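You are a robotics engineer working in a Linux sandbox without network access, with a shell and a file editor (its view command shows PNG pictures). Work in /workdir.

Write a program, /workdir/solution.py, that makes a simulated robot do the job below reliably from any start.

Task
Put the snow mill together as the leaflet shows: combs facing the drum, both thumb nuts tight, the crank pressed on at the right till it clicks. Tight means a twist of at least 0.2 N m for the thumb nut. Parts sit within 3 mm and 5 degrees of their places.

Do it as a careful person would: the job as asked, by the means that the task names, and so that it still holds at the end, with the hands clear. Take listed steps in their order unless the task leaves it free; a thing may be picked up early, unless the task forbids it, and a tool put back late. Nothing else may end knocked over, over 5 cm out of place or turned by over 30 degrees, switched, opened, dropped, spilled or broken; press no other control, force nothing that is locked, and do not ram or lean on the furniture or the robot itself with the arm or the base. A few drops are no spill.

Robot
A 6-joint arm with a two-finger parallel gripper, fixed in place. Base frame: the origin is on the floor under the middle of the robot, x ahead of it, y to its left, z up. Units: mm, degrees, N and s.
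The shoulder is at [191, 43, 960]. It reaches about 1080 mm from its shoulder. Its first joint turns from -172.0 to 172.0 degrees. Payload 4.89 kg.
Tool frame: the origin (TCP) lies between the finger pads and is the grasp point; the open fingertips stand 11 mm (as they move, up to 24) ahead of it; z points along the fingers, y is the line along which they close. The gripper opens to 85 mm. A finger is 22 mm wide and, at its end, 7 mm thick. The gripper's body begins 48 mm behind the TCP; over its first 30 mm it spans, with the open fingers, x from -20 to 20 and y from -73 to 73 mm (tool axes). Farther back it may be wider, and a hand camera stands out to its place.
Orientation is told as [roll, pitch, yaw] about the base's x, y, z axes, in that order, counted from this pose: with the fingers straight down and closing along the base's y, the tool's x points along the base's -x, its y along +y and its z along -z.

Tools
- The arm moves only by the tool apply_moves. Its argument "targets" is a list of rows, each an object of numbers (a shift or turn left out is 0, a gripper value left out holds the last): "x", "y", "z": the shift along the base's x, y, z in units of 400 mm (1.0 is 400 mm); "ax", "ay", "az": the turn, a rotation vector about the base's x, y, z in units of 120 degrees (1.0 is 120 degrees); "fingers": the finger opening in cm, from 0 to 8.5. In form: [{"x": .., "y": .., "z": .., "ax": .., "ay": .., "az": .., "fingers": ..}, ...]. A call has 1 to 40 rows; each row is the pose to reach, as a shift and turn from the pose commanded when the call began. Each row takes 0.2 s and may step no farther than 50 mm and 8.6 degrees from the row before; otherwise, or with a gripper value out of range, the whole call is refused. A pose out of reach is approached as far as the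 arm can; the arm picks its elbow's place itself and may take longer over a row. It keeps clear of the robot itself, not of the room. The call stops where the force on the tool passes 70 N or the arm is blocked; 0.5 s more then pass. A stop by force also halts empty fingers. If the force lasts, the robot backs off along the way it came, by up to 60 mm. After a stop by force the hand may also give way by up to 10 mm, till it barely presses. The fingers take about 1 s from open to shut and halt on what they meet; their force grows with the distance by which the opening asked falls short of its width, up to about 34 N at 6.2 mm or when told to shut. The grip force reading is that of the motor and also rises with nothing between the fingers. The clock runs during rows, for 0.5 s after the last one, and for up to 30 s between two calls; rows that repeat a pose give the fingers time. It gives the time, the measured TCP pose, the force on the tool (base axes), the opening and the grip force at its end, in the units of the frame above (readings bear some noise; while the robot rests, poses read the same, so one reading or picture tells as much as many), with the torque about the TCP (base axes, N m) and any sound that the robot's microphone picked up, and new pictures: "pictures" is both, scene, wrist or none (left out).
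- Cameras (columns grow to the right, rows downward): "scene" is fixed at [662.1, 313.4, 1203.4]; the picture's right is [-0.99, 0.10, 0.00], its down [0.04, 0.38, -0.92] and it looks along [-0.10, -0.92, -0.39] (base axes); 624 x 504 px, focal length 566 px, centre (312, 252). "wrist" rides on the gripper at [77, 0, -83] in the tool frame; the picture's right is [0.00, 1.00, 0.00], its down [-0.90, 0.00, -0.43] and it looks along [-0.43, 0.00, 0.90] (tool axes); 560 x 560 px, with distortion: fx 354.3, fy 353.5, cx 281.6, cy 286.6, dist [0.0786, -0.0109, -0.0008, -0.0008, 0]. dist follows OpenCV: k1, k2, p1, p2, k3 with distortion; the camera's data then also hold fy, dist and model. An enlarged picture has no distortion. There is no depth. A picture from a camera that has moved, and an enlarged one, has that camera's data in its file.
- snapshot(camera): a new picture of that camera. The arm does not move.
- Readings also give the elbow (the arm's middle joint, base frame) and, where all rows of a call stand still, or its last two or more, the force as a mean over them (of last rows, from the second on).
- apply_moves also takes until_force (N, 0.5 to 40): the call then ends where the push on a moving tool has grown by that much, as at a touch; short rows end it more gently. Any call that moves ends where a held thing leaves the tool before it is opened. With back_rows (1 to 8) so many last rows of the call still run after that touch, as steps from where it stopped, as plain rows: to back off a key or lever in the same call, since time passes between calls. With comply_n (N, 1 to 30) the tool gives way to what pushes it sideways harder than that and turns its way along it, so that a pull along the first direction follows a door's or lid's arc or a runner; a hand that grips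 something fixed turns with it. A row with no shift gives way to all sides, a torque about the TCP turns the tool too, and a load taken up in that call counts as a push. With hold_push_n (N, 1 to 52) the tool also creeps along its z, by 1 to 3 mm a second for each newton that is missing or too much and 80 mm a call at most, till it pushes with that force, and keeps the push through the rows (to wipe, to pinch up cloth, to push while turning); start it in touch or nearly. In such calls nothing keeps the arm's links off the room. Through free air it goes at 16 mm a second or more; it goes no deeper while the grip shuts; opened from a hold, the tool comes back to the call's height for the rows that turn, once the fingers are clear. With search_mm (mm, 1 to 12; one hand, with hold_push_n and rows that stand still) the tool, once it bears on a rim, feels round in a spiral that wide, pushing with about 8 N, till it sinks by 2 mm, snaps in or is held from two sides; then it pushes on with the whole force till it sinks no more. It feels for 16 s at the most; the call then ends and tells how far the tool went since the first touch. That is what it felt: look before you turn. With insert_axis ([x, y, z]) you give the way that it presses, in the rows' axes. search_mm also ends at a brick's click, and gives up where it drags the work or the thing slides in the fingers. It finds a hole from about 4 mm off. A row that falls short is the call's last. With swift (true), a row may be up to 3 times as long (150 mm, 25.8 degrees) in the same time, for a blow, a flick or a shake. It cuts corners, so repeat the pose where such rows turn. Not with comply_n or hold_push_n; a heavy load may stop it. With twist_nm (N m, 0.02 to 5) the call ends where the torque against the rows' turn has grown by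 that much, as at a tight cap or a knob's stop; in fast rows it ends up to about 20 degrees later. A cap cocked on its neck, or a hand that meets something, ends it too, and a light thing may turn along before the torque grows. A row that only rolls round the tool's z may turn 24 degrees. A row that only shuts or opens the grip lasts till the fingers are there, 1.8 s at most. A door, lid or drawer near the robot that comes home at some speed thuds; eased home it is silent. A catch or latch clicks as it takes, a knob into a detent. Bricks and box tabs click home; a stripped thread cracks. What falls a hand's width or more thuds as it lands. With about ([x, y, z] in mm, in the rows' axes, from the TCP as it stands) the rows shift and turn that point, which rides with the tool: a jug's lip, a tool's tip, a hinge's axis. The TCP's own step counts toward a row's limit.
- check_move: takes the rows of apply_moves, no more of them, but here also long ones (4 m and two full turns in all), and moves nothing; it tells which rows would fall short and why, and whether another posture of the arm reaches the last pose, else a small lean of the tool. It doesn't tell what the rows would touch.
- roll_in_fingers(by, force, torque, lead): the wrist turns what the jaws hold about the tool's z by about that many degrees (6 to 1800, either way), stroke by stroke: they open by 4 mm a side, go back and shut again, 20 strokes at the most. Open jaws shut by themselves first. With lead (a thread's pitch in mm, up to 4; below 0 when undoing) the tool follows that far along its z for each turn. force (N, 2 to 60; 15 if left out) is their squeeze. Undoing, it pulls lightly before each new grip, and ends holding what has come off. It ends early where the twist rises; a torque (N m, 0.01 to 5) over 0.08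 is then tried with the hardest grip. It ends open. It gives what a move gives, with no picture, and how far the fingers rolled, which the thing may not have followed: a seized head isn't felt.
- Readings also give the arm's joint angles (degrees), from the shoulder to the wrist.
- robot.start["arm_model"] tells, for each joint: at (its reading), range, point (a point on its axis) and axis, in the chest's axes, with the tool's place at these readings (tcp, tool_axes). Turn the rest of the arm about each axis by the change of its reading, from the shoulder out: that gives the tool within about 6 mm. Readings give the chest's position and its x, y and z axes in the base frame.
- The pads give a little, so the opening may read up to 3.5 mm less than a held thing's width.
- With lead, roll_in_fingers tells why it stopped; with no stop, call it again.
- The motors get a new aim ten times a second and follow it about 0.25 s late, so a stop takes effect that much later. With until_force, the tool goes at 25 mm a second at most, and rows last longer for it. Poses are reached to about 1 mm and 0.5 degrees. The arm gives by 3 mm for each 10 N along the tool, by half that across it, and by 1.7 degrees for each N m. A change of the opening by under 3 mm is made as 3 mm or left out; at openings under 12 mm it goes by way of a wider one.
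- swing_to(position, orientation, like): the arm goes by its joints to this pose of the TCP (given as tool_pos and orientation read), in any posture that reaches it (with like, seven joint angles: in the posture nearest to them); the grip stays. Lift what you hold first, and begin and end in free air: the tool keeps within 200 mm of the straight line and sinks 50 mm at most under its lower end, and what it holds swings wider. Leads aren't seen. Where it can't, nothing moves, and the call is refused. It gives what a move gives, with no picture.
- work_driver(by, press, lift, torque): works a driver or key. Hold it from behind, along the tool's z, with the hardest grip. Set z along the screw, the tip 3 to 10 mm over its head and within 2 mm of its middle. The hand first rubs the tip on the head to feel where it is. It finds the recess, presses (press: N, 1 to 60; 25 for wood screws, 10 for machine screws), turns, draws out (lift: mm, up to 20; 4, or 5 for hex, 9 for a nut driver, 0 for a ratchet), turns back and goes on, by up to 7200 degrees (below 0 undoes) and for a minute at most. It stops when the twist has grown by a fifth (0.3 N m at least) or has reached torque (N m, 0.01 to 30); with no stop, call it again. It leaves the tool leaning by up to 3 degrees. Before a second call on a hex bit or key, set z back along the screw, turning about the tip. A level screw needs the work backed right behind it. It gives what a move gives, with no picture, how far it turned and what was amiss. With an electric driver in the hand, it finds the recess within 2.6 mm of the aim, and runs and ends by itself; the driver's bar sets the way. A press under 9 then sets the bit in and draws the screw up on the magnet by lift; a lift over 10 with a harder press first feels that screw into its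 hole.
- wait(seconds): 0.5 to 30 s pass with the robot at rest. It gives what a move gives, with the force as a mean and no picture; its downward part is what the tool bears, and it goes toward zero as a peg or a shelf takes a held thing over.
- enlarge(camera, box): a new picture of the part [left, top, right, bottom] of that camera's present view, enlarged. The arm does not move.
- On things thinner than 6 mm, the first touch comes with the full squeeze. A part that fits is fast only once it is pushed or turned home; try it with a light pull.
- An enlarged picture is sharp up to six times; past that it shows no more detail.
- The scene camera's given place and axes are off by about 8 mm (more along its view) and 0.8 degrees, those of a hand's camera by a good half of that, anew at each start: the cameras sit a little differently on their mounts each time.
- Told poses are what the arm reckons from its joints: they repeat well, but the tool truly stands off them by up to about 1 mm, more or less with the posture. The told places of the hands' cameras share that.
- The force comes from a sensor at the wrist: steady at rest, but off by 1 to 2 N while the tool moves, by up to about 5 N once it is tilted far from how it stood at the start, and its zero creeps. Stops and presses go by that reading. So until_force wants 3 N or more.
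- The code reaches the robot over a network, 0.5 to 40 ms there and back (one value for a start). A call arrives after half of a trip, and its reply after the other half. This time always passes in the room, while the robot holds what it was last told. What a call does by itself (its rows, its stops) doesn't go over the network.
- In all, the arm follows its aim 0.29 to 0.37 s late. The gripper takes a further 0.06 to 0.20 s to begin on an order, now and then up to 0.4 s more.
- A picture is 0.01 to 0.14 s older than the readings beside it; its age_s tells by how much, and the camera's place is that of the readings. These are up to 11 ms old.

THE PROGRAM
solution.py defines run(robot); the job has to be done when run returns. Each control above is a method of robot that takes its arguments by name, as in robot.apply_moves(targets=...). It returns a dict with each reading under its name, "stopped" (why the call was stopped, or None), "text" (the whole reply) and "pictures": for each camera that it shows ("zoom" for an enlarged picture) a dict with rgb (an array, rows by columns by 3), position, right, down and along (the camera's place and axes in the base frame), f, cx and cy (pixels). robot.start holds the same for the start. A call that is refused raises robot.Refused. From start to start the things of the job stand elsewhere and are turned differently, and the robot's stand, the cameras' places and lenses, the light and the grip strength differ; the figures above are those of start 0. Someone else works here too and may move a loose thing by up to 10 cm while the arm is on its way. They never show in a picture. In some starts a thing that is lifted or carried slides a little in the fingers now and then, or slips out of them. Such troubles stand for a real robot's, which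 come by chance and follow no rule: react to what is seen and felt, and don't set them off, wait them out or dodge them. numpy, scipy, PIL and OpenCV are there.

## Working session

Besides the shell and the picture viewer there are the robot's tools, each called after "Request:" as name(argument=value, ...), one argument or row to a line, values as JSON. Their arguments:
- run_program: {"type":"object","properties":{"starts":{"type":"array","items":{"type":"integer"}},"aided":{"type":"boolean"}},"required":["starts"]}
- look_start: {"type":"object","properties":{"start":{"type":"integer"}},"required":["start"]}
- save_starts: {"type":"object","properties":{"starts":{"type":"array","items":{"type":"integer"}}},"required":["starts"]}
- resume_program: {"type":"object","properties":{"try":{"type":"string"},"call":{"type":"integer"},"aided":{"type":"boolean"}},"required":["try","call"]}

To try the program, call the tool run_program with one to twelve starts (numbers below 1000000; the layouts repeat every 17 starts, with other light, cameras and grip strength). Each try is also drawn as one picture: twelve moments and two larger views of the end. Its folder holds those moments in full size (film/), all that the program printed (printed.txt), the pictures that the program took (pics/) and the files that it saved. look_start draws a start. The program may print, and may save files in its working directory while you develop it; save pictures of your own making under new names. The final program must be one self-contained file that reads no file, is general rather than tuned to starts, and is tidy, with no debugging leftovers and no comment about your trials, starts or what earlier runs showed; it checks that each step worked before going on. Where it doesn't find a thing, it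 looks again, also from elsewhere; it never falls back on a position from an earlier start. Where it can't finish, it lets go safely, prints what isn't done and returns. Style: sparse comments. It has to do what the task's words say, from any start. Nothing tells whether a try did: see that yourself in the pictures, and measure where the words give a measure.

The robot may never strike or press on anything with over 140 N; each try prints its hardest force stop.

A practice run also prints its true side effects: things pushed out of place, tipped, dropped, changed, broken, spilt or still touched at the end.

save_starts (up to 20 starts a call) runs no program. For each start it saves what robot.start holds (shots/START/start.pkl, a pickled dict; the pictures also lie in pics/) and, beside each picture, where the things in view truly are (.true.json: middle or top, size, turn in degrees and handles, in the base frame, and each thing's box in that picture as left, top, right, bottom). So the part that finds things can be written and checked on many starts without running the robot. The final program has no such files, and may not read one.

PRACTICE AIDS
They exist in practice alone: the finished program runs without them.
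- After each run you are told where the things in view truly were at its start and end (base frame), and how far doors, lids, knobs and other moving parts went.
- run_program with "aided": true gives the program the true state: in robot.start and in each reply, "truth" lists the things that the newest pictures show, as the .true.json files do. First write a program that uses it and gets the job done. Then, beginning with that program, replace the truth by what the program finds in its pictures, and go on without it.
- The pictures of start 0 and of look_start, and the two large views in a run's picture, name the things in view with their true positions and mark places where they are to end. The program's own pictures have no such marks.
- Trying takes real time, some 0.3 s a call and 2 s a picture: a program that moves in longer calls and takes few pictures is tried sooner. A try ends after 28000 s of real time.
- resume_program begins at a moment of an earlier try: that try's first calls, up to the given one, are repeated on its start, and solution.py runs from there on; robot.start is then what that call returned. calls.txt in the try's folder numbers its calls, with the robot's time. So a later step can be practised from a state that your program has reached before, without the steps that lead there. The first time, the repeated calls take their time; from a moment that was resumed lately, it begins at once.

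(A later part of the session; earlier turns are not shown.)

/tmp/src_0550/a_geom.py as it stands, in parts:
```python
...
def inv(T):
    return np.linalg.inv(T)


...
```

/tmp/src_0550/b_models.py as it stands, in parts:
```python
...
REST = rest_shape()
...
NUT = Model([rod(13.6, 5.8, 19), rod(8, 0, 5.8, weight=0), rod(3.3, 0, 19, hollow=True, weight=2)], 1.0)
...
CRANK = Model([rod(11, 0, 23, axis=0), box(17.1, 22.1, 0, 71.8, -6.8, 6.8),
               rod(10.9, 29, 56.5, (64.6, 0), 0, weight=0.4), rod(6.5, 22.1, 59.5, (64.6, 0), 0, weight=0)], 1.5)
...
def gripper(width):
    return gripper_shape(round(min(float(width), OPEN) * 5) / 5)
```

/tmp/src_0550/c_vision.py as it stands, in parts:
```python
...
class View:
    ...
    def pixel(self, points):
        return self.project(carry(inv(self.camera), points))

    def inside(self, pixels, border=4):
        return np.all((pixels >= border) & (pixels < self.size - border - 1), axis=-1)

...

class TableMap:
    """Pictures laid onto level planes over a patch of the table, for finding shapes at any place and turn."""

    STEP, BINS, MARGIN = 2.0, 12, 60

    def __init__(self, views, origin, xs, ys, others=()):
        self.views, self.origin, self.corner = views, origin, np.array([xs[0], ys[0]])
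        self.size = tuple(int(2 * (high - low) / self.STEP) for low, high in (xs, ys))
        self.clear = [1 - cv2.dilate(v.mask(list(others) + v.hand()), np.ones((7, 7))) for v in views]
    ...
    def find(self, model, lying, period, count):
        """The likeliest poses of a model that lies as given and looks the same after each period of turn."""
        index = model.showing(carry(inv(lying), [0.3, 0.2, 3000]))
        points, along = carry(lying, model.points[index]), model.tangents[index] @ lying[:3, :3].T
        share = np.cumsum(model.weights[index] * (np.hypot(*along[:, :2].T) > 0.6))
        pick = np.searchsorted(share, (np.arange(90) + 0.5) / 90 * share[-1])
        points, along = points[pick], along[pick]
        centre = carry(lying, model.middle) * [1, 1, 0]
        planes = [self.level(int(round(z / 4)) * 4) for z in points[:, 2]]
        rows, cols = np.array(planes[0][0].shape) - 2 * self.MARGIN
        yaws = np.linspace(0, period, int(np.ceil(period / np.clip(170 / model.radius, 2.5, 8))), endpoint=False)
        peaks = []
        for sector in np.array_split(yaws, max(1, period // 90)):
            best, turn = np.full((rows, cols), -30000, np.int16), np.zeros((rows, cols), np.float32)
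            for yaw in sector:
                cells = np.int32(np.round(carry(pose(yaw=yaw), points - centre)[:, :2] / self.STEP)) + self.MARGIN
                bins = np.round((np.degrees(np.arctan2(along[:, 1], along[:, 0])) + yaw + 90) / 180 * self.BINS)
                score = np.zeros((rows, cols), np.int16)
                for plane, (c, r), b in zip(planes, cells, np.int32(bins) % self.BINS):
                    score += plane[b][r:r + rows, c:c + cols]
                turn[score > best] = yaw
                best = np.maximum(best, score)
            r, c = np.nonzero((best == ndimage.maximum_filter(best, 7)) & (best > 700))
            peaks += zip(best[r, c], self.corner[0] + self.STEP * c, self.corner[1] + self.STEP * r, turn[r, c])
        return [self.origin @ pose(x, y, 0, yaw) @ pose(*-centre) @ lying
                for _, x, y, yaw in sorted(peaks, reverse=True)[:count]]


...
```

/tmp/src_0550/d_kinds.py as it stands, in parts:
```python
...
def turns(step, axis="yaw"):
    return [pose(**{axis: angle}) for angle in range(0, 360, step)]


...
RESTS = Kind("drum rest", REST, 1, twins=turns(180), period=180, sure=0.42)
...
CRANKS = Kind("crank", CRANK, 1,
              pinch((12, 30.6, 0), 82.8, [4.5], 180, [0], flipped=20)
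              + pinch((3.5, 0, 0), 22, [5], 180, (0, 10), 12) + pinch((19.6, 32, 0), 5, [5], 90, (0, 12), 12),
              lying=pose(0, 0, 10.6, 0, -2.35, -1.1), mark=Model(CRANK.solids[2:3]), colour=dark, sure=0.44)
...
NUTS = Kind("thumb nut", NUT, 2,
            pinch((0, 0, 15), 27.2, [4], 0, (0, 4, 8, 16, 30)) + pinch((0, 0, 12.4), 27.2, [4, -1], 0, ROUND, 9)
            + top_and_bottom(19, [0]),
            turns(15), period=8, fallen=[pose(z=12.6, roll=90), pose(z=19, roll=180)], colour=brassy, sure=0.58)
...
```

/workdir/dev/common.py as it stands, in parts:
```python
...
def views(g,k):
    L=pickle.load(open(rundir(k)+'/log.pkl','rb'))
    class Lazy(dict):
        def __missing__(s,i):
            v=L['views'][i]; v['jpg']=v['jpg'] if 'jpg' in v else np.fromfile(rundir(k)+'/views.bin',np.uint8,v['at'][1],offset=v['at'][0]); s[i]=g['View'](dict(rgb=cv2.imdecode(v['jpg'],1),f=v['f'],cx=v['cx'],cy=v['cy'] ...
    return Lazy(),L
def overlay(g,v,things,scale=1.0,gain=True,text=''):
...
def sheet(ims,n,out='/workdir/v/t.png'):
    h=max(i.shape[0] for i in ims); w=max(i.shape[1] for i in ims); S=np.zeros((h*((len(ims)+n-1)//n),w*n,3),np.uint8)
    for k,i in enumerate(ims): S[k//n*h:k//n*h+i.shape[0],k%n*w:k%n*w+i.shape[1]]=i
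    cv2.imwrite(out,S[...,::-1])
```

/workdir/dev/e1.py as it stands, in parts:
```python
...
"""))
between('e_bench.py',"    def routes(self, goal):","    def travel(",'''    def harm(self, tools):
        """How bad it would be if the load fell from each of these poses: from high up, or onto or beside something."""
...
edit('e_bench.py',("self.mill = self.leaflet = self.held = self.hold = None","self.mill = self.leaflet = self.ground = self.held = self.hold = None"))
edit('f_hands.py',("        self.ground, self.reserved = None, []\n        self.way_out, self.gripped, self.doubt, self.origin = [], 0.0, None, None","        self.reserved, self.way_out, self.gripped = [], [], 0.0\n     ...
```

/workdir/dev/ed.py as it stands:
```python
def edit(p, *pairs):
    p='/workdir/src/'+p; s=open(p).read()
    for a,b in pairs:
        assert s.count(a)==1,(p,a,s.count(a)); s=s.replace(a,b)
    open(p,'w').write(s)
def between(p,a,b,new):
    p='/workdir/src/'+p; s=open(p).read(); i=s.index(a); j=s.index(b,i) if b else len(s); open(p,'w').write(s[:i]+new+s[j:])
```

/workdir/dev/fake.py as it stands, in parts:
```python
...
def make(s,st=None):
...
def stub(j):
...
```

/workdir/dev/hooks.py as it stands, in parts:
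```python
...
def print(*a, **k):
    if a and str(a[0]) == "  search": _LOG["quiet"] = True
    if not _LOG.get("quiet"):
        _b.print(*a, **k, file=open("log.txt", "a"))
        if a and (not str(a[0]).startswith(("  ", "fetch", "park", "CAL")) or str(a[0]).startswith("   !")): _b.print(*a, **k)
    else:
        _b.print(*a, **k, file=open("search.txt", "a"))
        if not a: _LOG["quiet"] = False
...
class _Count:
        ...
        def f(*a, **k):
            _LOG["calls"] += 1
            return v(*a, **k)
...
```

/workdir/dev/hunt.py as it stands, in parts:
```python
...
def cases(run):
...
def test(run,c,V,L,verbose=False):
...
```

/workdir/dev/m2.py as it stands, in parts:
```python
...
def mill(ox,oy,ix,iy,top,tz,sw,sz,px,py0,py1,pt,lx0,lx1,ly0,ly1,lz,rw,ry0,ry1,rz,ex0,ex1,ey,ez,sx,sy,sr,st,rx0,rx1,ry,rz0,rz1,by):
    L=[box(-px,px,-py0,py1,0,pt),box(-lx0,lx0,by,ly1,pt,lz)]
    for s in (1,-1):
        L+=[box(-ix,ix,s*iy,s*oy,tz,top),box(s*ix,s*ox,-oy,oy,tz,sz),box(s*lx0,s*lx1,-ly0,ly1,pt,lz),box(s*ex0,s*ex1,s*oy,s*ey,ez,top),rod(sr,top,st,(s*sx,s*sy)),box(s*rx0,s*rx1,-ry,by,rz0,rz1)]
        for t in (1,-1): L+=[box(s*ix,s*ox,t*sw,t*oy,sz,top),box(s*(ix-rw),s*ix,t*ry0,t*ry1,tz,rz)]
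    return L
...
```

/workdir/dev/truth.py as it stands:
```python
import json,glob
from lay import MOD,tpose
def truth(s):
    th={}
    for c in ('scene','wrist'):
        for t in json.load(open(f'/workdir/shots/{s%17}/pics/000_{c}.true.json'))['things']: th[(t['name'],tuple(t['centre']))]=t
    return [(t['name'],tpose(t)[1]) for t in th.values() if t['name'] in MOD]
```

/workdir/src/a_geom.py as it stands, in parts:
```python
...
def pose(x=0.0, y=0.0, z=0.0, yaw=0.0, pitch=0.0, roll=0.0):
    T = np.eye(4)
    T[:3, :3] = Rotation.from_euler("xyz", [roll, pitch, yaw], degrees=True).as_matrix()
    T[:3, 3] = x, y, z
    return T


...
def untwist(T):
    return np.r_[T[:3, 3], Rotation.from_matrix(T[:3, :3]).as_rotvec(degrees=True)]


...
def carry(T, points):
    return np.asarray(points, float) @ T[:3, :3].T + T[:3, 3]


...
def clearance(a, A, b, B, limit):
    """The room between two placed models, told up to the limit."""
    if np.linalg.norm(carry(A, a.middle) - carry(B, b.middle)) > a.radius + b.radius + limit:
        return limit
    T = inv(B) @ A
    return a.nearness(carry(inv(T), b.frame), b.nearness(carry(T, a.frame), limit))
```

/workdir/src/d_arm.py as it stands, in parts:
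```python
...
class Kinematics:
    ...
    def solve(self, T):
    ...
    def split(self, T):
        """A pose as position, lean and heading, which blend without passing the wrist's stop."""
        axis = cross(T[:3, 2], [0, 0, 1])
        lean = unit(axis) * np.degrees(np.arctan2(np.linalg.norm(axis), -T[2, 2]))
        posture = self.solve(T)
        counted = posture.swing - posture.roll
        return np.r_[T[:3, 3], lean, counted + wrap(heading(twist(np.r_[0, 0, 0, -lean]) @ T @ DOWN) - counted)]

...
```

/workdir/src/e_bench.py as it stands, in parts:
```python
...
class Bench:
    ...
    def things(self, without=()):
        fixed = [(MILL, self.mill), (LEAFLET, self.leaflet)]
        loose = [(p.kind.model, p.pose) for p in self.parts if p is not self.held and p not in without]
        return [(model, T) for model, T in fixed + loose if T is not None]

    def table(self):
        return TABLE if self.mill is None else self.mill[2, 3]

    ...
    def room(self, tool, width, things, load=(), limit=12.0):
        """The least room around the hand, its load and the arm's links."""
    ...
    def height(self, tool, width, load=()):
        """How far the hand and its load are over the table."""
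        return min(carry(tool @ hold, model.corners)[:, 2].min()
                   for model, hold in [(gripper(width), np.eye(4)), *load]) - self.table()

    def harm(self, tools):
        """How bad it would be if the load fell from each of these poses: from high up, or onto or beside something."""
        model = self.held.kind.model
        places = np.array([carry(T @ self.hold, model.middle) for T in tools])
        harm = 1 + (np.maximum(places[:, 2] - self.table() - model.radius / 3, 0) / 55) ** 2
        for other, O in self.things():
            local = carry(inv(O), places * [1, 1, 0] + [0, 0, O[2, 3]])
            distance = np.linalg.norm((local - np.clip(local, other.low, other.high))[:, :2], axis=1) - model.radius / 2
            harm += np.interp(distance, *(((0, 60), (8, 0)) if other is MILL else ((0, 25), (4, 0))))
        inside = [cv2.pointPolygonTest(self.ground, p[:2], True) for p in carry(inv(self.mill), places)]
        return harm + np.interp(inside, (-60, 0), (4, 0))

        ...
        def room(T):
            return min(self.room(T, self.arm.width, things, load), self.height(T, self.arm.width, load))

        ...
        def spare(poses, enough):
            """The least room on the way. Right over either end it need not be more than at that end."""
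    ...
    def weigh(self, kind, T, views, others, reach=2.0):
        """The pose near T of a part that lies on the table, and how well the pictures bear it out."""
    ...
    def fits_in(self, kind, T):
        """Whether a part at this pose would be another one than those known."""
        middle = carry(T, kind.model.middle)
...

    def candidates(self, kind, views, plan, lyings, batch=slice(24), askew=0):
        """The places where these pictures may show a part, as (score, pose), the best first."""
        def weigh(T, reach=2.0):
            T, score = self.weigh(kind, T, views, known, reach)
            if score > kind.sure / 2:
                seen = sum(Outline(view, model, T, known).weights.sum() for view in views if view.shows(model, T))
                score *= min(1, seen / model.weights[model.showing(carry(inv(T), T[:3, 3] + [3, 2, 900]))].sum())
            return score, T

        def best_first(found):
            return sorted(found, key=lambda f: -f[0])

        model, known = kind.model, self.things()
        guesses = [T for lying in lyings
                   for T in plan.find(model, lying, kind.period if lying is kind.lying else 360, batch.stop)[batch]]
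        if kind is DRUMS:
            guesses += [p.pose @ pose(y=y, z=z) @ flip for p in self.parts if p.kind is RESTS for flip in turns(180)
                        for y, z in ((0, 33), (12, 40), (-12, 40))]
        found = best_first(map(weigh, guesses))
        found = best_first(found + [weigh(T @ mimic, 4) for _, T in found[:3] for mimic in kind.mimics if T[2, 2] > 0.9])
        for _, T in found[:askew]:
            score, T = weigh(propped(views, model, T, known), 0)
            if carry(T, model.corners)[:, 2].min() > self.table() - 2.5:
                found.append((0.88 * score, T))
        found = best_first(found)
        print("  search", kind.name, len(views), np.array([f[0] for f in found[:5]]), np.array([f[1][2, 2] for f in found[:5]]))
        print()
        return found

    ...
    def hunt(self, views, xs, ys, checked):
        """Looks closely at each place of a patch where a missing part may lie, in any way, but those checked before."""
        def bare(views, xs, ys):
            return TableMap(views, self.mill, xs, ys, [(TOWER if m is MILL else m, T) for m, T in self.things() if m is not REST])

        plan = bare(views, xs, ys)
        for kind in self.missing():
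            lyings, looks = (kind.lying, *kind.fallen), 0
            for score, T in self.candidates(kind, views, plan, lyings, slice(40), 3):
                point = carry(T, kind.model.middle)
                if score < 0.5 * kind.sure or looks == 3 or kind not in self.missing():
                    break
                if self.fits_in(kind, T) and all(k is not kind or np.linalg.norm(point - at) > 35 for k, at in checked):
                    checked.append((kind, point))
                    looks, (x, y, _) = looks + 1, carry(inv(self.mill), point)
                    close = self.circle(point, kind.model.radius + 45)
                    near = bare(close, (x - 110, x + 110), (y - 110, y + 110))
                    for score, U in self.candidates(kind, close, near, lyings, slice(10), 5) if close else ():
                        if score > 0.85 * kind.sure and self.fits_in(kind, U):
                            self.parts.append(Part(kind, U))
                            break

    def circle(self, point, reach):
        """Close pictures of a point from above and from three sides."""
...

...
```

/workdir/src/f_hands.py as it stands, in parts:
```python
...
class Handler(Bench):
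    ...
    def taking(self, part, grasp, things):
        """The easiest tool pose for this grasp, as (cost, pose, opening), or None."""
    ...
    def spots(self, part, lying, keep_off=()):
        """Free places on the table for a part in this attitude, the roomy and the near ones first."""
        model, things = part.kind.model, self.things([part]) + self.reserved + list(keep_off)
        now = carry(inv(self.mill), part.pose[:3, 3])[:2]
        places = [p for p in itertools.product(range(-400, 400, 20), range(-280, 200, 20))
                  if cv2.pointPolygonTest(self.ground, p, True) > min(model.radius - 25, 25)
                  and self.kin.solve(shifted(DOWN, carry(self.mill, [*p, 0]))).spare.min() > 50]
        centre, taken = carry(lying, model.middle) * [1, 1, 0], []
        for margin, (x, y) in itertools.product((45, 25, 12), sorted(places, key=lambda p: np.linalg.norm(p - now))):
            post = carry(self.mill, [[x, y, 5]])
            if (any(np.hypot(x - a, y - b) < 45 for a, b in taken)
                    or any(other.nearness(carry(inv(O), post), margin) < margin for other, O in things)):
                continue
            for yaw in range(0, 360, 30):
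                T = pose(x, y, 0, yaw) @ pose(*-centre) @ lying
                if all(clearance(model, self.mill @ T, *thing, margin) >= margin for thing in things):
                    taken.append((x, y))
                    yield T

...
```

View /workdir/v/t.png

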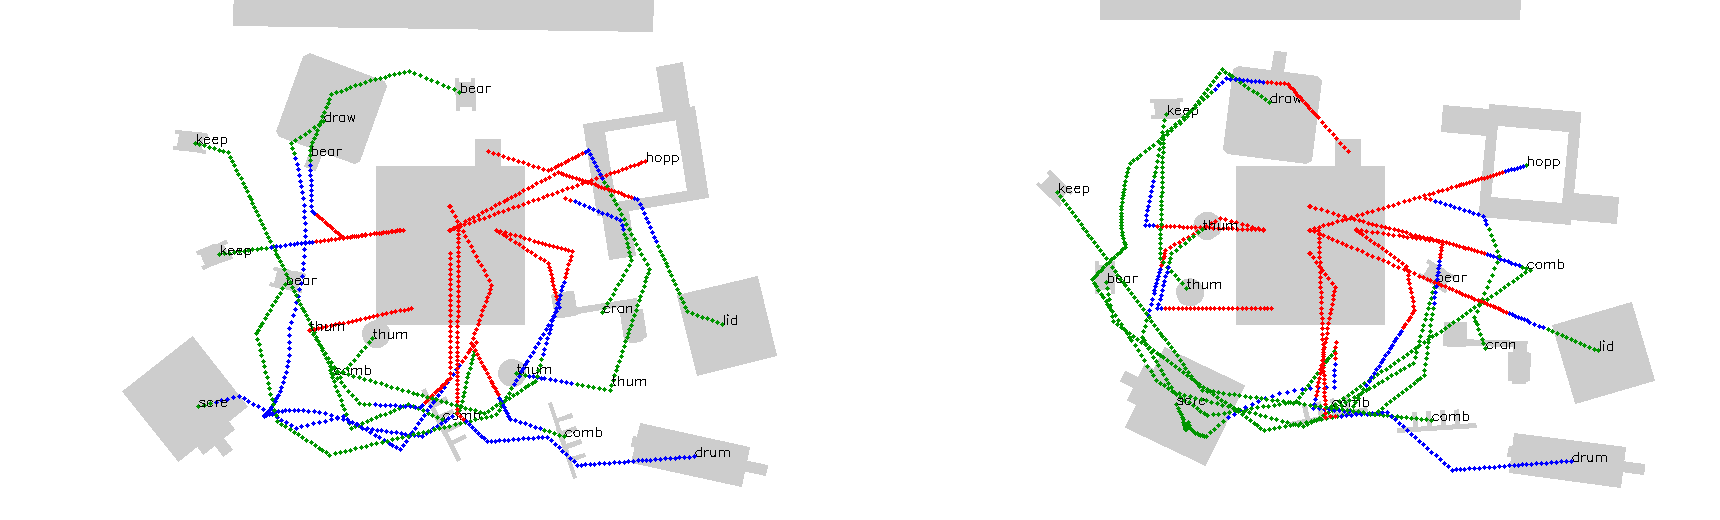

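```bash
cd /workdir/dev && cat > e2.py <<'E'
from ed import *
edit('e_bench.py',("np.interp(inside, (-60, 0), (4, 0))","np.interp(inside, (-30, 50), (5, 0))"))
E
./py e2.py; for r in 20 15 12; do grep -n -A14 "DROP crank" ../runs/026_start$r/log.txt | cut -c1-170; done; grep -n -B3 -A12 "no clear way" ../runs/026_start12/log.txt | head -40 | cut -c1-150
```

```text
586:  DROP crank row 3 at [152. -72.  52.] height 36 call 2206 view 418
587-  ! dropped (call 2206, view 418)
588-  ! the crank slipped out of the fingers (call 2206, view 418)
589-  review lid 0.93 [ 0.07  0.48  0.3   0.   -0.   -0.13]
590-  review drum rest 0.43 [-0.42 -0.48 -0.07 -0.   -0.    0.09]
591-  TRUE [127. -50.  12.] {'size': [86.0, 23.0, 60.0], 'yaw': -70.0, 'tilt': 88}
592-  EST  [125. -49.  12.] up [ 0. -0.  1.]
593-  ! no way to bring the crank to the mill (call 2228, view 423)
594-  review lid 0.93 [ 0.27  0.84 -0.1   0.   -0.   -0.07]
595-  review drum rest 0.49 [-0.21  0.54 -0.09 -0.    0.   -0.  ]
596-  review crank 0.56 [ 0.37  0.63 -0.48 -0.01  0.   -0.24]
597-  ! no way to bring the crank to the mill (call 2237, view 425)
598-  review drum rest 0.52 [ 0.06 -0.43 -0.12  0.    0.   -0.12]
599-  review crank 0.56 [-1.26 -0.27 -0.14  0.01 -0.01  0.31]
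600-  ! no way to bring the crank to the mill (call 2246, view 427)
674:  DROP crank row 3 at [155. -79.  52.] height 35 call 2537 view 486
675-  ! dropped (call 2537, view 486)
676-  ! the crank slipped out of the fingers (call 2537, view 486)
677-  review lid 0.95 [ 0.61 -0.17  0.15 -0.    0.01 -0.04]
678-  review drum rest 0.71 [ 0.12 -0.26  0.01 -0.    0.   -0.16]
679-  TRUE [130. -60.  12.] {'size': [86.0, 23.0, 60.0], 'yaw': -168.0, 'tilt': 88}
680-  EST  [129. -60.  12.] up [ 0. -0.  1.]
681-park crank [-150. -183.   11.   -0.   -3.   30.] 16.8
682-  locate crank 0.64 [ 0.09  0.02 -0.03 -0.    0.   -0.04]
683-  ! the crank is not where the fingers went for it (call 2581, view 492)
684-  review lid 0.9 [ 0.34 -0.68  0.17 -0.    0.    0.02]
685-  review drum rest 0.66 [-0.21 -0.34  0.77  0.    0.01 -0.17]
686-park crank [-150. -183.   11.   -0.   -3.   30.] 16.8
687-  locate crank 0.68 [ 0.17  0.01 -0.08  0.01 -0.    0.16]
688-  ! the crank is not where the fingers went for it (call 2626, view 498)
488:  DROP crank row 13 at [135. -37.  54.] height 36 call 1878 view 285
489-  ! dropped (call 1878, view 285)
490-  ! the crank slipped out of the fingers (call 1878, view 285)
491-  review lid 0.46 [ 0.29 -0.31  0.22 -0.    0.   -0.08]
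492-  review drum rest 0.7 [-0.19 -0.08  0.41 -0.   -0.   -0.15]
493-  review drum rest 0.71 [ 0.08  0.1   0.33 -0.   -0.   -0.  ]
494-  review drum rest 0.7 [ 0.27  0.44 -0.48  0.01 -0.01  0.3 ]
495-  review drawer 0.92 [ 0.11  0.17 -0.07  0.01  0.   -0.05]
496-  review drum rest 0.69 [-0.24 -0.63  0.17 -0.   -0.02 -0.39]
497-  review drawer 0.86 [-0.19  0.03 -0.41  0.01  0.    0.06]
498-  review lid 0.89 [-0.04 -0.07  0.23  0.   -0.02  0.03]
499-  review drum rest 0.7 [-0.2   0.06  0.13 -0.   -0.01  0.09]
500-  review drawer 0.82 [ 0.12  0.02  0.03  0.01 -0.02 -0.02]
501-  review lid 0.9 [-0.01 -0.01  0.12  0.01 -0.02 -0.  ]
502-  TRUE [ 97. -39.  12.] {'size': [86.0, 23.0, 60.0], 'yaw': -20.0, 'tilt': 93}
28-   cannot pass 160
29-   cannot pass 161
30-   cannot pass 162
31:  ! no clear way for the hand (call 162, view 26)
32-   cannot pass 163
33-   cannot pass 164
34-   cannot pass 165
35-   cannot pass 166
36-   cannot pass 167
37-   cannot pass 168
38:  ! no clear way for the hand (call 168, view 26)
39-  regard [0.47 1.   0.89] [ 0.22 -0.07 -0.13  0.02  0.03  0.05] [-0.17 -0.06 -1.16]
40-fetch drawer 3.5 0 28
41-  locate drawer 0.8 [-0.05  0.44  0.   -0.   -0.    0.18]
42-  grip drawer 12.0 12 [-0.2 -0.3  0.2]
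43-   cannot pass 197
44-   cannot pass 198
45-   cannot pass 199
46-   cannot pass 200
47-   cannot pass 201
48-   cannot pass 202
49:  ! no clear way for the hand (call 202, view 28)
50-   cannot pass 203
51-   cannot pass 204
52-   cannot pass 205
53-   cannot pass 206
54-   cannot pass 207
55-   cannot pass 208
56:  ! no clear way for the hand (call 208, view 28)
57-  regard [0.47 0.99 0.89] [-0.39 -0.04  0.08  0.2   0.04  0.  ] [-0.52 -0.59 -0.59]
58-fetch drawer 3.5 0 28
59-  locate drawer 0.82 [-0.46  0.7   0.1  -0.    0.   -0.04]
60-  grip drawer 12.0 12 [-0.4  0.3  0.2]
61-   cannot pass 237
62-   cannot pass 238
63-   cannot pass 239
64-   cannot pass 240
65-   cannot pass 241
66-   cannot pass 242
67:  ! no clear way for the hand (call 242, view 30)
```

```bash
cd /workdir && sed -n '150,165p' runs/026_start12/calls.txt | cut -c1-600; grep -n -A8 "def can_pass" runs/026_start12/solution.py; sed -n 18,30p runs/026_start12/log.txt | cut -c1-200
```

```text
150 226.1 s apply_moves
151 227.0 s apply_moves
152 227.9 s apply_moves
153 228.8 s apply_moves
154 230.5 s apply_moves
155 232.1 s apply_moves
156 233.2 s apply_moves
157 233.9 s check_move
158 234.1 s check_move
159 234.2 s check_move
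160 234.8 s check_move
161 235.4 s check_move
162 235.4 s check_move
163 236.2 s check_move
164 236.3 s check_move
165 236.5 s check_move
719:    def can_pass(self, poses):
720-        """Asks the robot whether it can go through these poses, in turn."""
721-        poses = poses[::-1 - len(poses) // 32][::-1]
722-        try:
723-            rows = self.rows(self.kin.path([self.tool, *poses], 400, 80))
724-            return not self.robot.check_move(targets=rows).get("would fall short")
725-        except self.robot.Refused:
726-            return False
727-
park comb [ 216.  -54.    0.   -0.   -0. -150.] 0.2
  locate comb 0.55 [ 0.06 -0.21 -0.02  0.    0.    0.05]
  grip comb 4.0 4 [0.5 0.  0.4]
  regard [0.34 0.61 0.55] [-0.26  0.08  0.31 -0.06  0.15  0.1 ] [ 0.01 -0.2  -0.97]
fetch drawer 3.5 0 28
  locate drawer 0.82 [-0.44 -0.24  0.52 -0.   -0.    0.16]
  grip drawer 12.0 12 [-0.6  0.1  0.7]
   cannot pass 157
   cannot pass 158
   cannot pass 159
   cannot pass 160
   cannot pass 161
   cannot pass 162
```

```bash
cd /workdir/dev && cat > t10.py <<'E'
from fake import *
for run,vid in (('026_start15',492-1),('026_start20',423-1)):
    V,L=views(g,run); st=L['states'][12]; j=stub(make(int(run.split('start')[1]),st)); j.arm.mount=st['mount']
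    T=[f for f in L['fits'] if f[1]=='CRANK' and f[0] and f[0][0][0]<=vid and f[4]>.5][-1][3]
    c=next(p for p in j.parts if p.kind is CRANKS); c.pose=T; print(untwist(inv(j.mill)@T))
    for k,gr in enumerate(CRANKS.grasps):
        t=j.taking(c,gr,j.things([c])); tool=T@inv(gr.hold); po=j.kin.solve(tool)
        print(k,gr.width,gr.cost,t and round(t[0],1),round(po.roll),po.spare.round(),[round(j.room(tool,gr.width+e,j.things([c])),1) for e in (8,16)],round(j.height(tool,gr.width),1),round(clearance(gripper(gr.width+8),tool,CRANK,T,9),1))
    ims=globals().get('ims',[])+[overlay(g,V[vid],[(CRANK,T)])]
sheet(ims,2)
E
./py t10.py
```

```text
[ 86.76 -70.84  10.97  -1.74  -1.98 -32.45]
0 82.8 0.0 None -1 [392. 250. 271.] [np.float64(-1.6), np.float64(-1.6)] 5.0 0.8
1 82.8 20.0 None 179 [392. 250. 271.] [np.float64(-14.8), np.float64(-14.8)] 5.0 0.8
2 22 12.0 None 3 [420. 222. 284.] [np.float64(-1.2), np.float64(-1.2)] 4.6 1.1
3 22 12.0 None 2 [374. 268. 314.] [np.float64(-13.6), np.float64(-13.6)] 5.4 2.6
4 22 12.0 None 2 [326. 316. 346.] [np.float64(-29.4), np.float64(-29.4)] 4.0 2.5
5 22 12.0 None -178 [326. 316. 346.] [np.float64(-29.4), np.float64(-29.4)] 4.0 2.5
6 22 12.0 None -178 [374. 268. 314.] [np.float64(-12.3), np.float64(-12.3)] 5.4 2.6
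7 22 12.0 None -177 [420. 222. 284.] [np.float64(-14.1), np.float64(-14.1)] 4.6 1.1
8 5 12.0 None 95 [383. 259. 331.] [np.float64(-5.6), np.float64(-6.7)] 4.2 4.0
9 5 12.0 None 89 [398. 244. 264.] [np.float64(0.2), np.float64(-0.8)] 5.5 4.0
10 5 12.0 2.5 83 [409. 233. 202.] [np.float64(4.7), np.float64(4.3)] 3.9 4.0
11 5 12.0 2.6 -97 [409. 233. 202.] [np.float64(4.7), np.float64(4.3)] 3.9 4.0
12 5 12.0 None -91 [398. 244. 264.] [np.float64(0.2), np.float64(-0.8)] 5.5 4.0
13 5 12.0 None -85 [383. 259. 331.] [np.float64(-5.6), np.float64(-6.7)] 4.2 4.0
[154.2  -13.09  10.69   2.82  -2.2  153.87]
0 82.8 0.0 None 88 [205. 437. 471.] [np.float64(-10.2), np.float64(-10.2)] 4.8 0.8
1 82.8 20.0 0.8 -92 [205. 437. 471.] [12.0, 12.0] 4.8 0.8
2 22 12.0 None 90 [168. 474. 542.] [np.float64(-8.7), np.float64(-8.7)] 4.5 1.1
3 22 12.0 0.8 87 [175. 467. 489.] [np.float64(8.0), np.float64(8.0)] 5.2 2.6
4 22 12.0 2.4 83 [179. 463. 440.] [12.0, 12.0] 3.8 2.5
5 22 12.0 2.5 -97 [179. 463. 440.] [12.0, 12.0] 3.8 2.5
6 22 12.0 0.8 -93 [175. 467. 489.] [12.0, 12.0] 5.2 2.6
7 22 12.0 1.6 -90 [168. 474. 542.] [12.0, 12.0] 4.5 1.1
8 5 12.0 None 178 [147. 495. 529.] [np.float64(9.2), np.float64(8.9)] 4.0 4.0
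9 5 12.0 None 178 [204. 438. 478.] [np.float64(5.0), np.float64(4.0)] 5.4 4.0
10 5 12.0 None 179 [258. 384. 430.] [np.float64(-2.9), np.float64(-4.1)] 3.7 4.0
11 5 12.0 None -1 [258. 384. 430.] [np.float64(-2.9), np.float64(-4.1)] 3.7 4.0
12 5 12.0 None -2 [204. 438. 478.] [np.float64(5.0), np.float64(4.0)] 5.4 4.0
13 5 12.0 1.8 -2 [147. 495. 529.] [np.float64(9.2), np.float64(8.9)] 4.0 4.0
```

View /workdir/v/t.png

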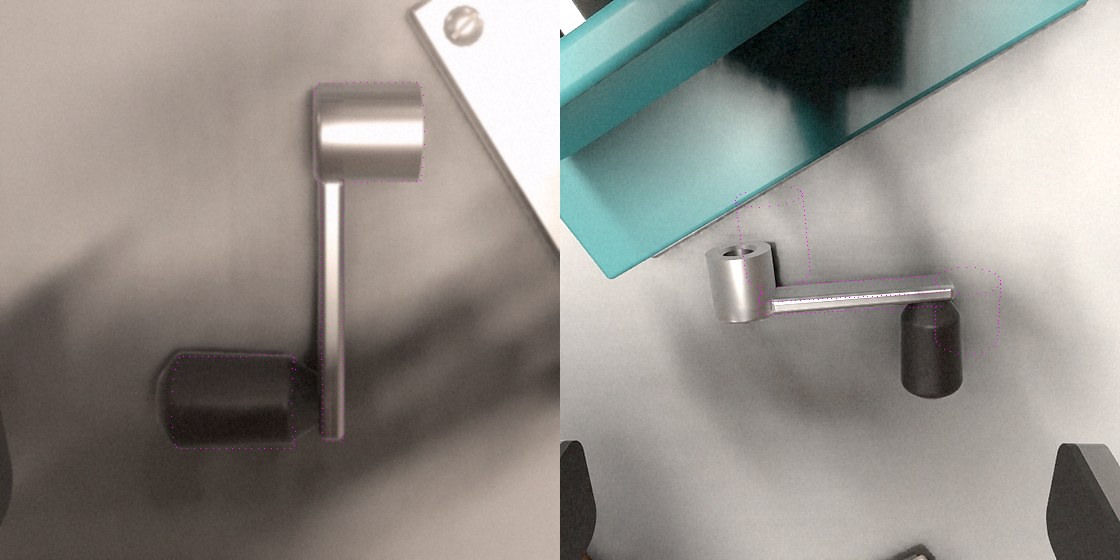

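```bash
cd /workdir/dev && cat > t11.py <<'E'
from fake import *
ims=[]
for run,vid in (('026_start24',87),('026_start27',80),('026_start20',146),('026_start17',78)):
    V,L=views(g,run); st=L['states'][6]; rest=[T for n,T,z in st['parts'] if n=='drum rest'][0]
    v=V[vid]; im=overlay(g,v,[(REST,rest)],2); c=v.pixel(carry(rest,[0,0,20]))*2; x,y=np.clip(c-230,0,1120-460).astype(int); ims.append(im[y:y+460,x:x+460])
sheet(ims,4)
E
./py t11.py
```

```text
(no output)
```

View /workdir/v/t.png

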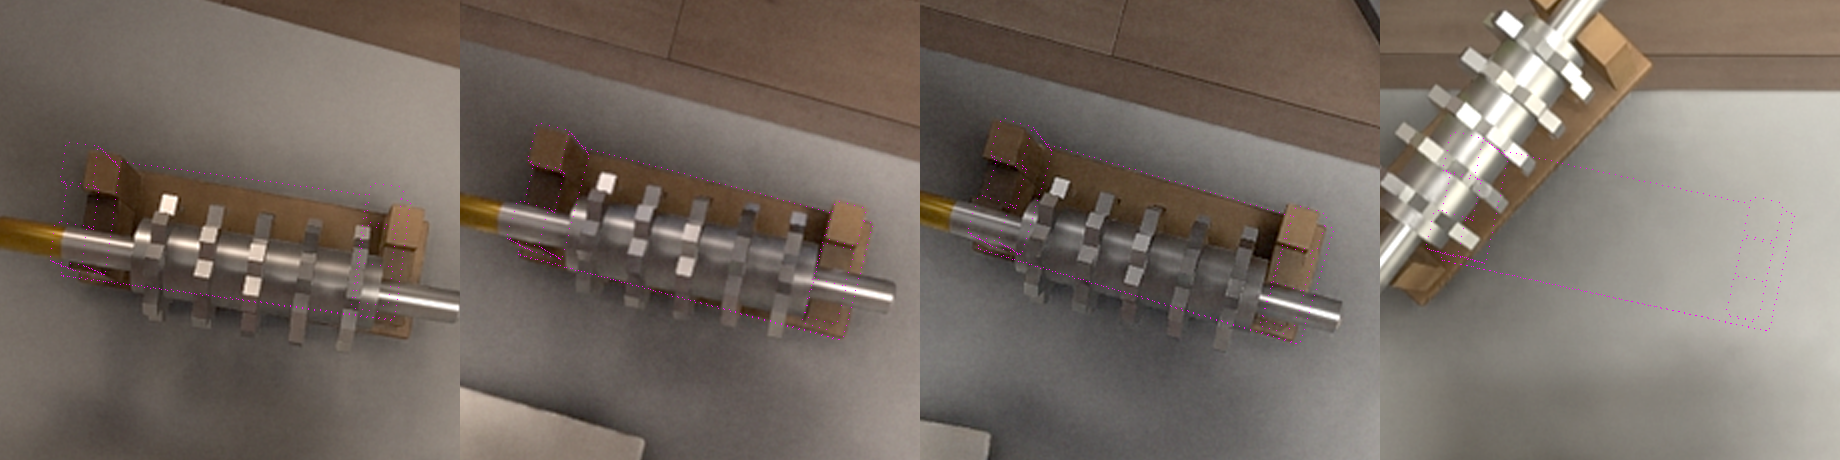

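```bash
cd /workdir/dev && cat > e3.py <<'E'
from ed import *
edit('e_bench.py',("""            guesses += [p.pose @ pose(y=y, z=z) @ flip for p in self.parts if p.kind is RESTS for flip in turns(180)
                        for y, z in ((0, 33), (12, 40), (-12, 40))]
""","""            perches = [(0, 0, 33), *itertools.product((-4, 0, 4), range(-16, 17, 4), [40])]
            guesses += [p.pose @ pose(*perch) @ flip for p in self.parts if p.kind is RESTS
                        for perch in perches for flip in turns(180)]
"""))
E
./py e3.py; cat > t12.py <<'E'
from hunt import *
run='026_start24'; V,L=views(g,run); st=L['states'][11]; j=make(24,st); j.arm.mount=st['mount']
j.parts=[p for p in j.parts if p.kind is not NUTS or p.seated]
pt=carry(j.mill,[76,-127,13])
vs=[V[i] for i in range(301,330) if V[i].width>80 and V[i].inside(V[i].pixel(pt),60)]
vs.sort(key=lambda v:-v.f/np.linalg.norm(v.camera[:3,3]-pt)); vs=vs[:4]
plan=TableMap(vs,j.mill,(0,150),(-200,-50),j.things())
c=j.candidates(NUTS,vs,plan,(NUTS.lying,*NUTS.fallen),slice(10),5); T=c[0][1]; print(untwist(inv(j.mill)@T),T[2,:3])
ims=[]
for v in vs:
    s=6/(v.f/np.linalg.norm(v.camera[:3,3]-pt)); im=overlay(g,v,[(NUT,T)],s); x,y=np.clip(v.pixel(pt)*s-150,0,None).astype(int); ims.append(im[y:y+300,x:x+300]); print(j.weigh(NUTS,T,[v],j.things())[1])
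sheet(ims,4)
E
./py t12.py; ./py hunt.py drum 026_start24 026_start27 026_start20 026_start17 026_start15 026_start22
```

```text
  search thumb nut 4 [0.39 0.38 0.38 0.38 0.31] [-1. -1. -1. -1.  1.]

[  74.7  -127.67   19.03 -149.23 -100.65   -0.  ] [-0. -0. -1.]
0.47557646571429263
0.45200095127495793
0.4224856052333483
0.14025346235537062
24 87 drum T [ 224. -185.   41.] 90 | NONE 2 s 0.19 0.17
27 80 drum T [ 232. -219.   41.] 90 | err [0. 0. 0.] up [-0. -0.  1.] 8 s 0.49 0.48 0.48 0.48
20 146 drum T [ 220. -221.   41.] 90 | err [-1.  2.  0.] up [0. 0. 1.] 8 s 0.49 0.49 0.46 0.46
17 78 drum T [ 282. -244.   39.] 86 | NONE 2 s 0.17 0.16
15 264 drum T [ 144. -124.   18.] 90 | NONE 7 s 0.5  0.44 0.22 0.2 
22 75 drum T [ 194. -166.   19.] 90 | err [ 1.  0. -1.] up [-0.  0.  1.] 5 s 0.41 0.41 0.45 0.45
```

View /workdir/v/t.png

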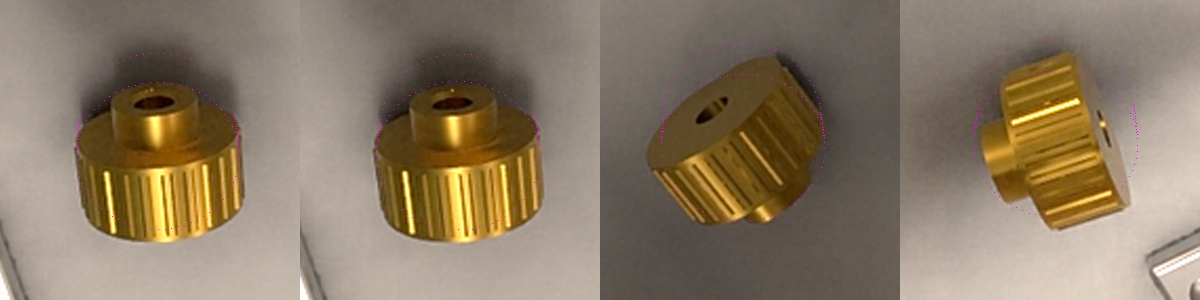

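```bash
cd /workdir/dev && cat >> t12.py <<'E'
print('guesses',[untwist(inv(j.mill)@T)[:2].round().tolist() for T in plan.find(NUT,NUTS.fallen[0],360,10)])
res=[]
for yaw in range(0,360,10):
    T=j.mill@pose(76,-127,0,yaw)@pose(*-carry(NUTS.fallen[0],NUT.middle)*[1,1,0])@NUTS.fallen[0]
    U,s=j.weigh(NUTS,T,vs,j.things(),4); res.append((s,yaw,U))
res.sort(key=lambda r:-r[0]); print([(round(s,2),y) for s,y,_ in res[:5]]); T=res[0][2]; print(untwist(inv(j.mill)@T),carry(inv(j.mill)@T,NUT.middle))
ims=[]
for v in vs:
    s=6/(v.f/np.linalg.norm(v.camera[:3,3]-pt)); im=overlay(g,v,[(NUT,T)],s); x,y=np.clip(v.pixel(pt)*s-150,0,None).astype(int); ims.append(im[y:y+300,x:x+300]); print(j.weigh(NUTS,T,[v],j.things())[1],v.f/np.linalg.norm(v.camera[:3,3]-pt))
sheet(ims,4)
E
./py t12.py
```

```text
  search thumb nut 4 [0.39 0.38 0.38 0.38 0.31] [-1. -1. -1. -1.  1.]

[  74.7  -127.67   19.03 -149.23 -100.65   -0.  ] [-0. -0. -1.]
0.47557646571429263
0.45200095127495793
0.4224856052333483
0.14025346235537062
guesses [[79.0, -107.0], [79.0, -147.0], [76.0, -147.0], [77.0, -137.0], [74.0, -109.0], [80.0, -137.0], [71.0, -133.0], [123.0, -64.0], [27.0, -103.0], [28.0, -93.0]]
[(np.float64(0.56), 270), (np.float64(0.56), 260), (np.float64(0.56), 250), (np.float64(0.47), 80), (np.float64(0.47), 70)]
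[  84.86 -129.54   12.97   64.42  -76.36  -76.38] [  75.49 -127.94   12.97]
0.6366071507504473 2.864921826643514
0.6327707932704659 2.84791240122839
0.518430891722001 2.8479064300082704
0.5153226097750857 2.8430297973264427
```

View /workdir/v/t.png

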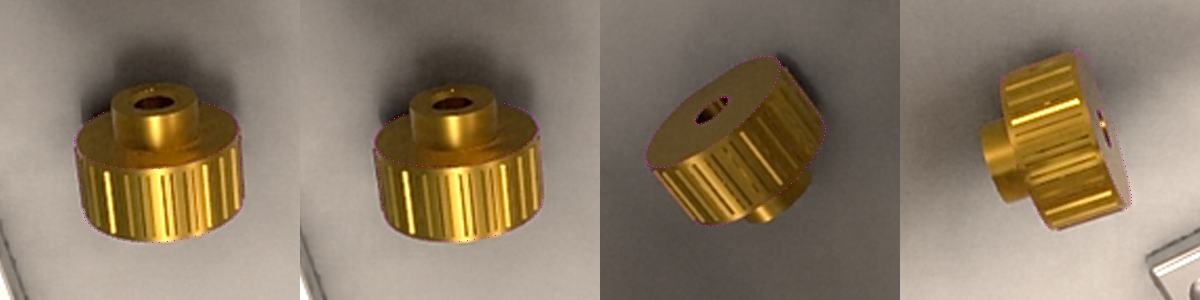

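```bash
cd /workdir/dev && cat > e4.py <<'E'
from ed import *
edit('e_bench.py',("""        for _, T in found[:askew]:
""","""        if askew and found and model.radius < 30:
            x, y, _ = carry(found[0][1], model.middle)
            found = best_first(found + [weigh(placed(model, lying, x, y, self.table(), yaw), 4)
                                        for lying in lyings for yaw in range(0, 360, 15)])
        for _, T in found[:askew]:
"""))
edit('c_vision.py',("""class TableMap:""","""def placed(model, lying, x, y, z, yaw):
    \"\"\"The pose of a model that lies as given, with its middle over a point.\"\"\"
    return pose(x, y, z, yaw) @ pose(*-carry(lying, model.middle)[:2]) @ lying


class TableMap:"""),
("""        return [self.origin @ pose(x, y, 0, yaw) @ pose(*-centre) @ lying
                for _, x, y, yaw in sorted(peaks, reverse=True)[:count]]""","""        return [self.origin @ placed(model, lying, x, y, 0, yaw) for _, x, y, yaw in sorted(peaks, reverse=True)[:count]]"""))
edit('f_hands.py',("centre, taken = carry(lying, model.middle) * [1, 1, 0], []","taken = []"),("T = pose(x, y, 0, yaw) @ pose(*-centre) @ lying","T = placed(model, lying, x, y, 0, yaw)"))
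E
./py e4.py; (./py hunt.py "thumb nut,comb,keeper" 026_start24 026_start15 026_start12 & ./py hunt.py "thumb nut,comb,keeper" 026_start17 026_start20 026_start22 026_start27; wait)
cat > t13.py <<'E'
from hunt import *
run='026_start15'; V,L=views(g,run); ims=[]
for c in cases(run):
    if c['view'] in (69,264):
        j,new,wide=test(run,c,V,L); pt=carry(j.mill,c['true'][0][0])
        for v in j.circle(pt,0):
            s=2.5/(v.f/np.linalg.norm(v.camera[:3,3]-pt)); im=overlay(g,v,[(p.kind.model,p.pose) for p in new],s,text=str(v.id)); x,y=np.clip(v.pixel(pt)*s-200,0,None).astype(int); ims.append(im[y:y+400,x:x+400])
sheet(ims,4)
E
./py t13.py
```

```text
17 24 comb T [ -91. -191.    9.] 90 | err [ 0. -1.  0.] up [0. 1. 0.] 10 s 0.71 0.59 0.64 0.56
24 18 thumb nut T [-122. -193.   10.] 0 | err [0. 0. 0.] up [-0.  0.  1.] 11 s 0.91 0.91 0.83 0.83
17 66 comb T [-107. -189.    9.] 90 | err [-1. -1.  0.] up [-0.  1.  0.] 8 s 0.71 0.62 0.67 0.59
24 59 comb T [-107. -129.   10.] 90 | err [0. 0. 0.] up [-0.  1. -0.] 11 s 0.76 0.65 0.64 0.56
17 262 keeper T [-199.  -20.   10.] 0 | err [ 1. -1. -1.] up [ 0. -0.  1.] 13 s 0.6  0.6  0.59 0.59
24 277 keeper T [  18. -178.   11.] 0 | err [-1. -1. -1.] up [ 0. -0.  1.] 15 s 0.58 0.58 0.55 0.55
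20 108 comb T [   4. -184.   10.] 90 | err [-2.  1.  0.] up [ 0.  1. -0.] 9 s 0.65 0.59 0.59 0.52
24 301 thumb nut T [  76. -127.   13.] 90 | err [ 0. -1.  0.] up [ 0.  1. -0.] 14 s 0.64 0.64 0.57 0.56
20 372 keeper T [-164. -138.   12.] 180 | err [-2.  1. -2.] up [-0. -0. -1.] 15 s 0.68 0.68 0.57 0.57
15 24 thumb nut T [-180.  106.   10.] 180 | err [0. 0. 0.] up [ 0.  0. -1.] 11 s 0.86 0.86 0.83 0.83
22 24 thumb nut T [ -89. -166.   10.] 0 | err [0. 0. 0.] up [-0.  0.  1.] 10 s 0.91 0.91 0.83 0.83
15 69 comb T [-82. -90.  10.] 103 | err [ 76. -35.  -5.] up [ 0.   -0.94 -0.35] 8 s 0.6  0.5  0.42 0.4 
22 65 comb T [  83. -106.   31.] 0 | err [ 0.  0. -1.] up [-0.  0.  1.] 10 s 0.67 0.67 0.49 0.49
15 433 keeper T [ 49. 124.  11.] 180 | err [ 0. -1. -1.] up [-0. -0. -1.] 19 s 0.58 0.58 0.51 0.5 
22 97 keeper T [-172. -196.   11.] 0 | err [ 0.  0. -1.] up [-0. -0.  1.] 15 s 0.62 0.62 0.63 0.62
27 68 comb T [  28. -166.   10.] 90 | err [0. 1. 0.] up [ 0.  1. -0.] 8 s 0.72 0.63 0.64 0.57
12 18 thumb nut T [ -95. -151.   10.] 0 | err [-1.  0.  0.] up [ 0. -0.  1.] 11 s 0.86 0.86 0.8 0.8 0
12 54 comb T [ -70. -210.   31.] 0 | err [ 0.  0. -1.] up [0. 0. 1.] 8 s 0.61 0.55 0.51 0.51
27 261 keeper T [-313. -131.   10.] 0 | err [ 1.  0. -1.] up [-0.  0.  1.] 14 s 0.54 0.54 0.51 0.51
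12 78 keeper T [-112.  -20.   11.] 0 | err [ 0. -1. -1.] up [-0.  0.  1.] 14 s 0.63 0.63 0.52 0.52
27 285 thumb nut T [-123.  -59.   10.] 0 | err [ 0. -1.  0.] up [0. 0. 1.] 12 s 0.92 0.92 0.81 0.81
12 275 thumb nut T [ -93. -123.   10.] 0 | err [ 0.  0. -1.] up [-0.  0.  1.] 11 s 0.92 0.92 0.82 0.82
15 69 comb T [-82. -90.  10.] 103 | err [ 76. -35.  -5.] up [ 0.   -0.94 -0.35] 8 s 0.6  0.5  0.42 0.4 
15 264 drum T [ 144. -124.   18.] 90 | NONE 7 s 0.5  0.44 0.22 0.2 
```

View /workdir/v/t.png

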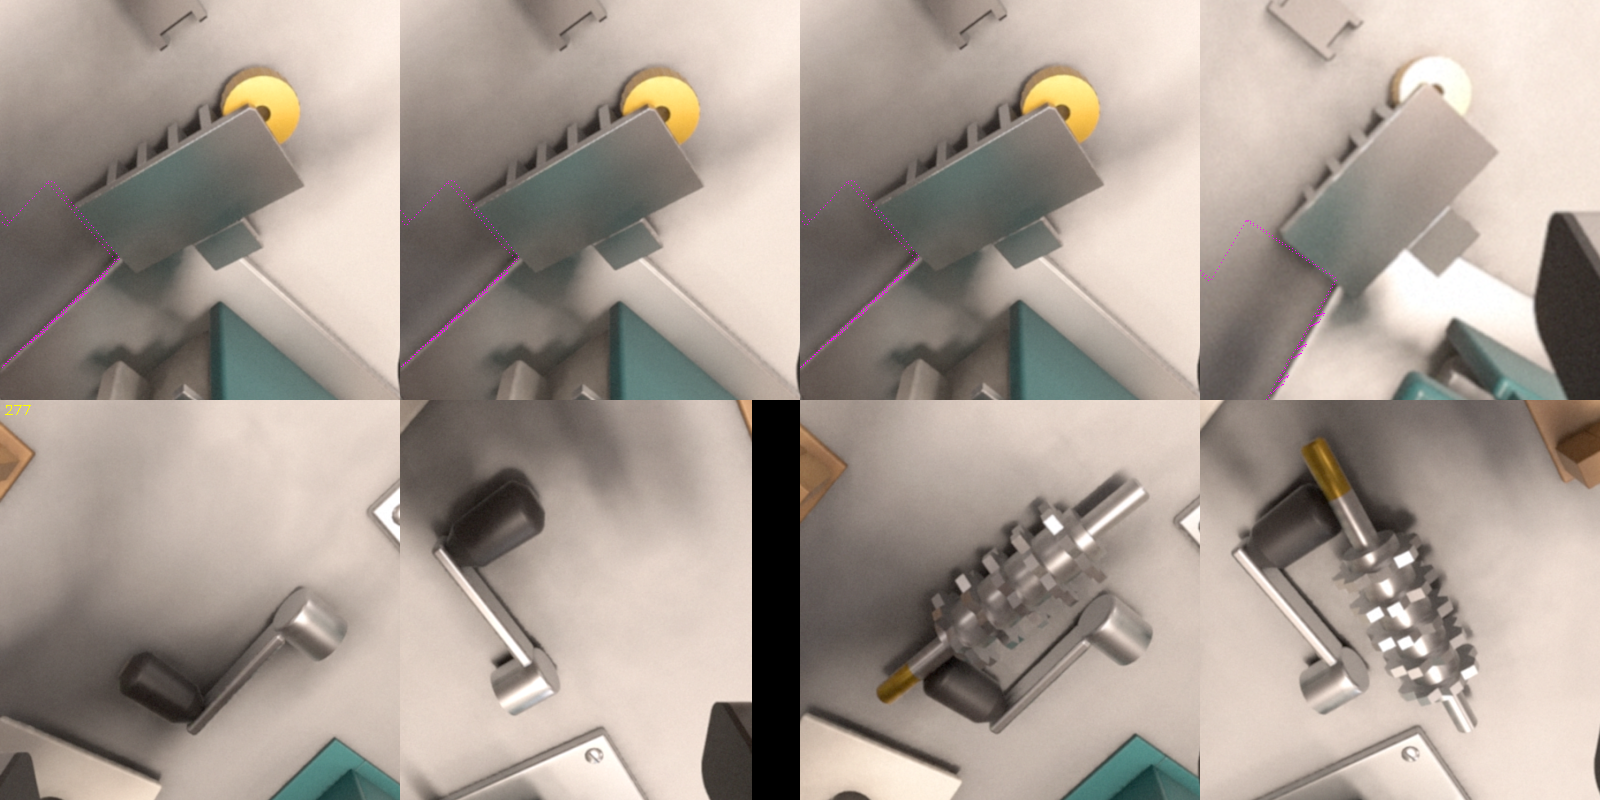

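```bash
cd /workdir/dev && grep -A32 "DROP drum" ../runs/026_start15/log.txt | grep -v review | cut -c1-150; cat > e5.py <<'E'
from ed import *
edit('e_bench.py',
("def candidates(self, kind, views, plan, lyings, batch=slice(24), askew=0):","def candidates(self, kind, views, plan, lyings, batch=slice(24), askew=0, hints=()):"),
("found = best_first(map(weigh, guesses))","found = best_first(map(weigh, [*guesses, *hints]))"),
("""                    for score, U in self.candidates(kind, close, near, lyings, slice(10), 5) if close else ():
                        if score > 0.85 * kind.sure and self.fits_in(kind, U):
""","""                    for score, U in self.candidates(kind, close, near, lyings, slice(10), 5, [T]) if close else ():
                        there = np.linalg.norm(carry(U, kind.model.middle) - point) < 50
                        if score > 0.85 * kind.sure and there and self.fits_in(kind, U):
"""))
E
./py e5.py; ./py hunt.py comb 026_start15
```

```text
  DROP drum row 4 at [ 132. -130.   75.] height 58 call 1297 view 264
  ! dropped (call 1297, view 264)
  ! the drum slipped out of the fingers (call 1297, view 264)
  TRUE [ 144. -124.   18.] {'size': [36.0, 36.0, 138.0], 'yaw': 42.0, 'tilt': 90}
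  EST  [ 144. -123.   18.] up [-0. -0.  1.]
fetch drum 0.4 0 85.0
  locate drum 0.55 [-0.   -0.02  0.07 -0.   -0.    0.07]
  grip drum 70.4 71 [0.1 1.9 4.9]
  ! the drum slipped out of the fingers (call 1341, view 271)
15 69 comb T [-82. -90.  10.] 103 | err [ 0.  0. -2.] up [-0.06 -0.97 -0.23] 8 s 0.6  0.5  0.57 0.49
```

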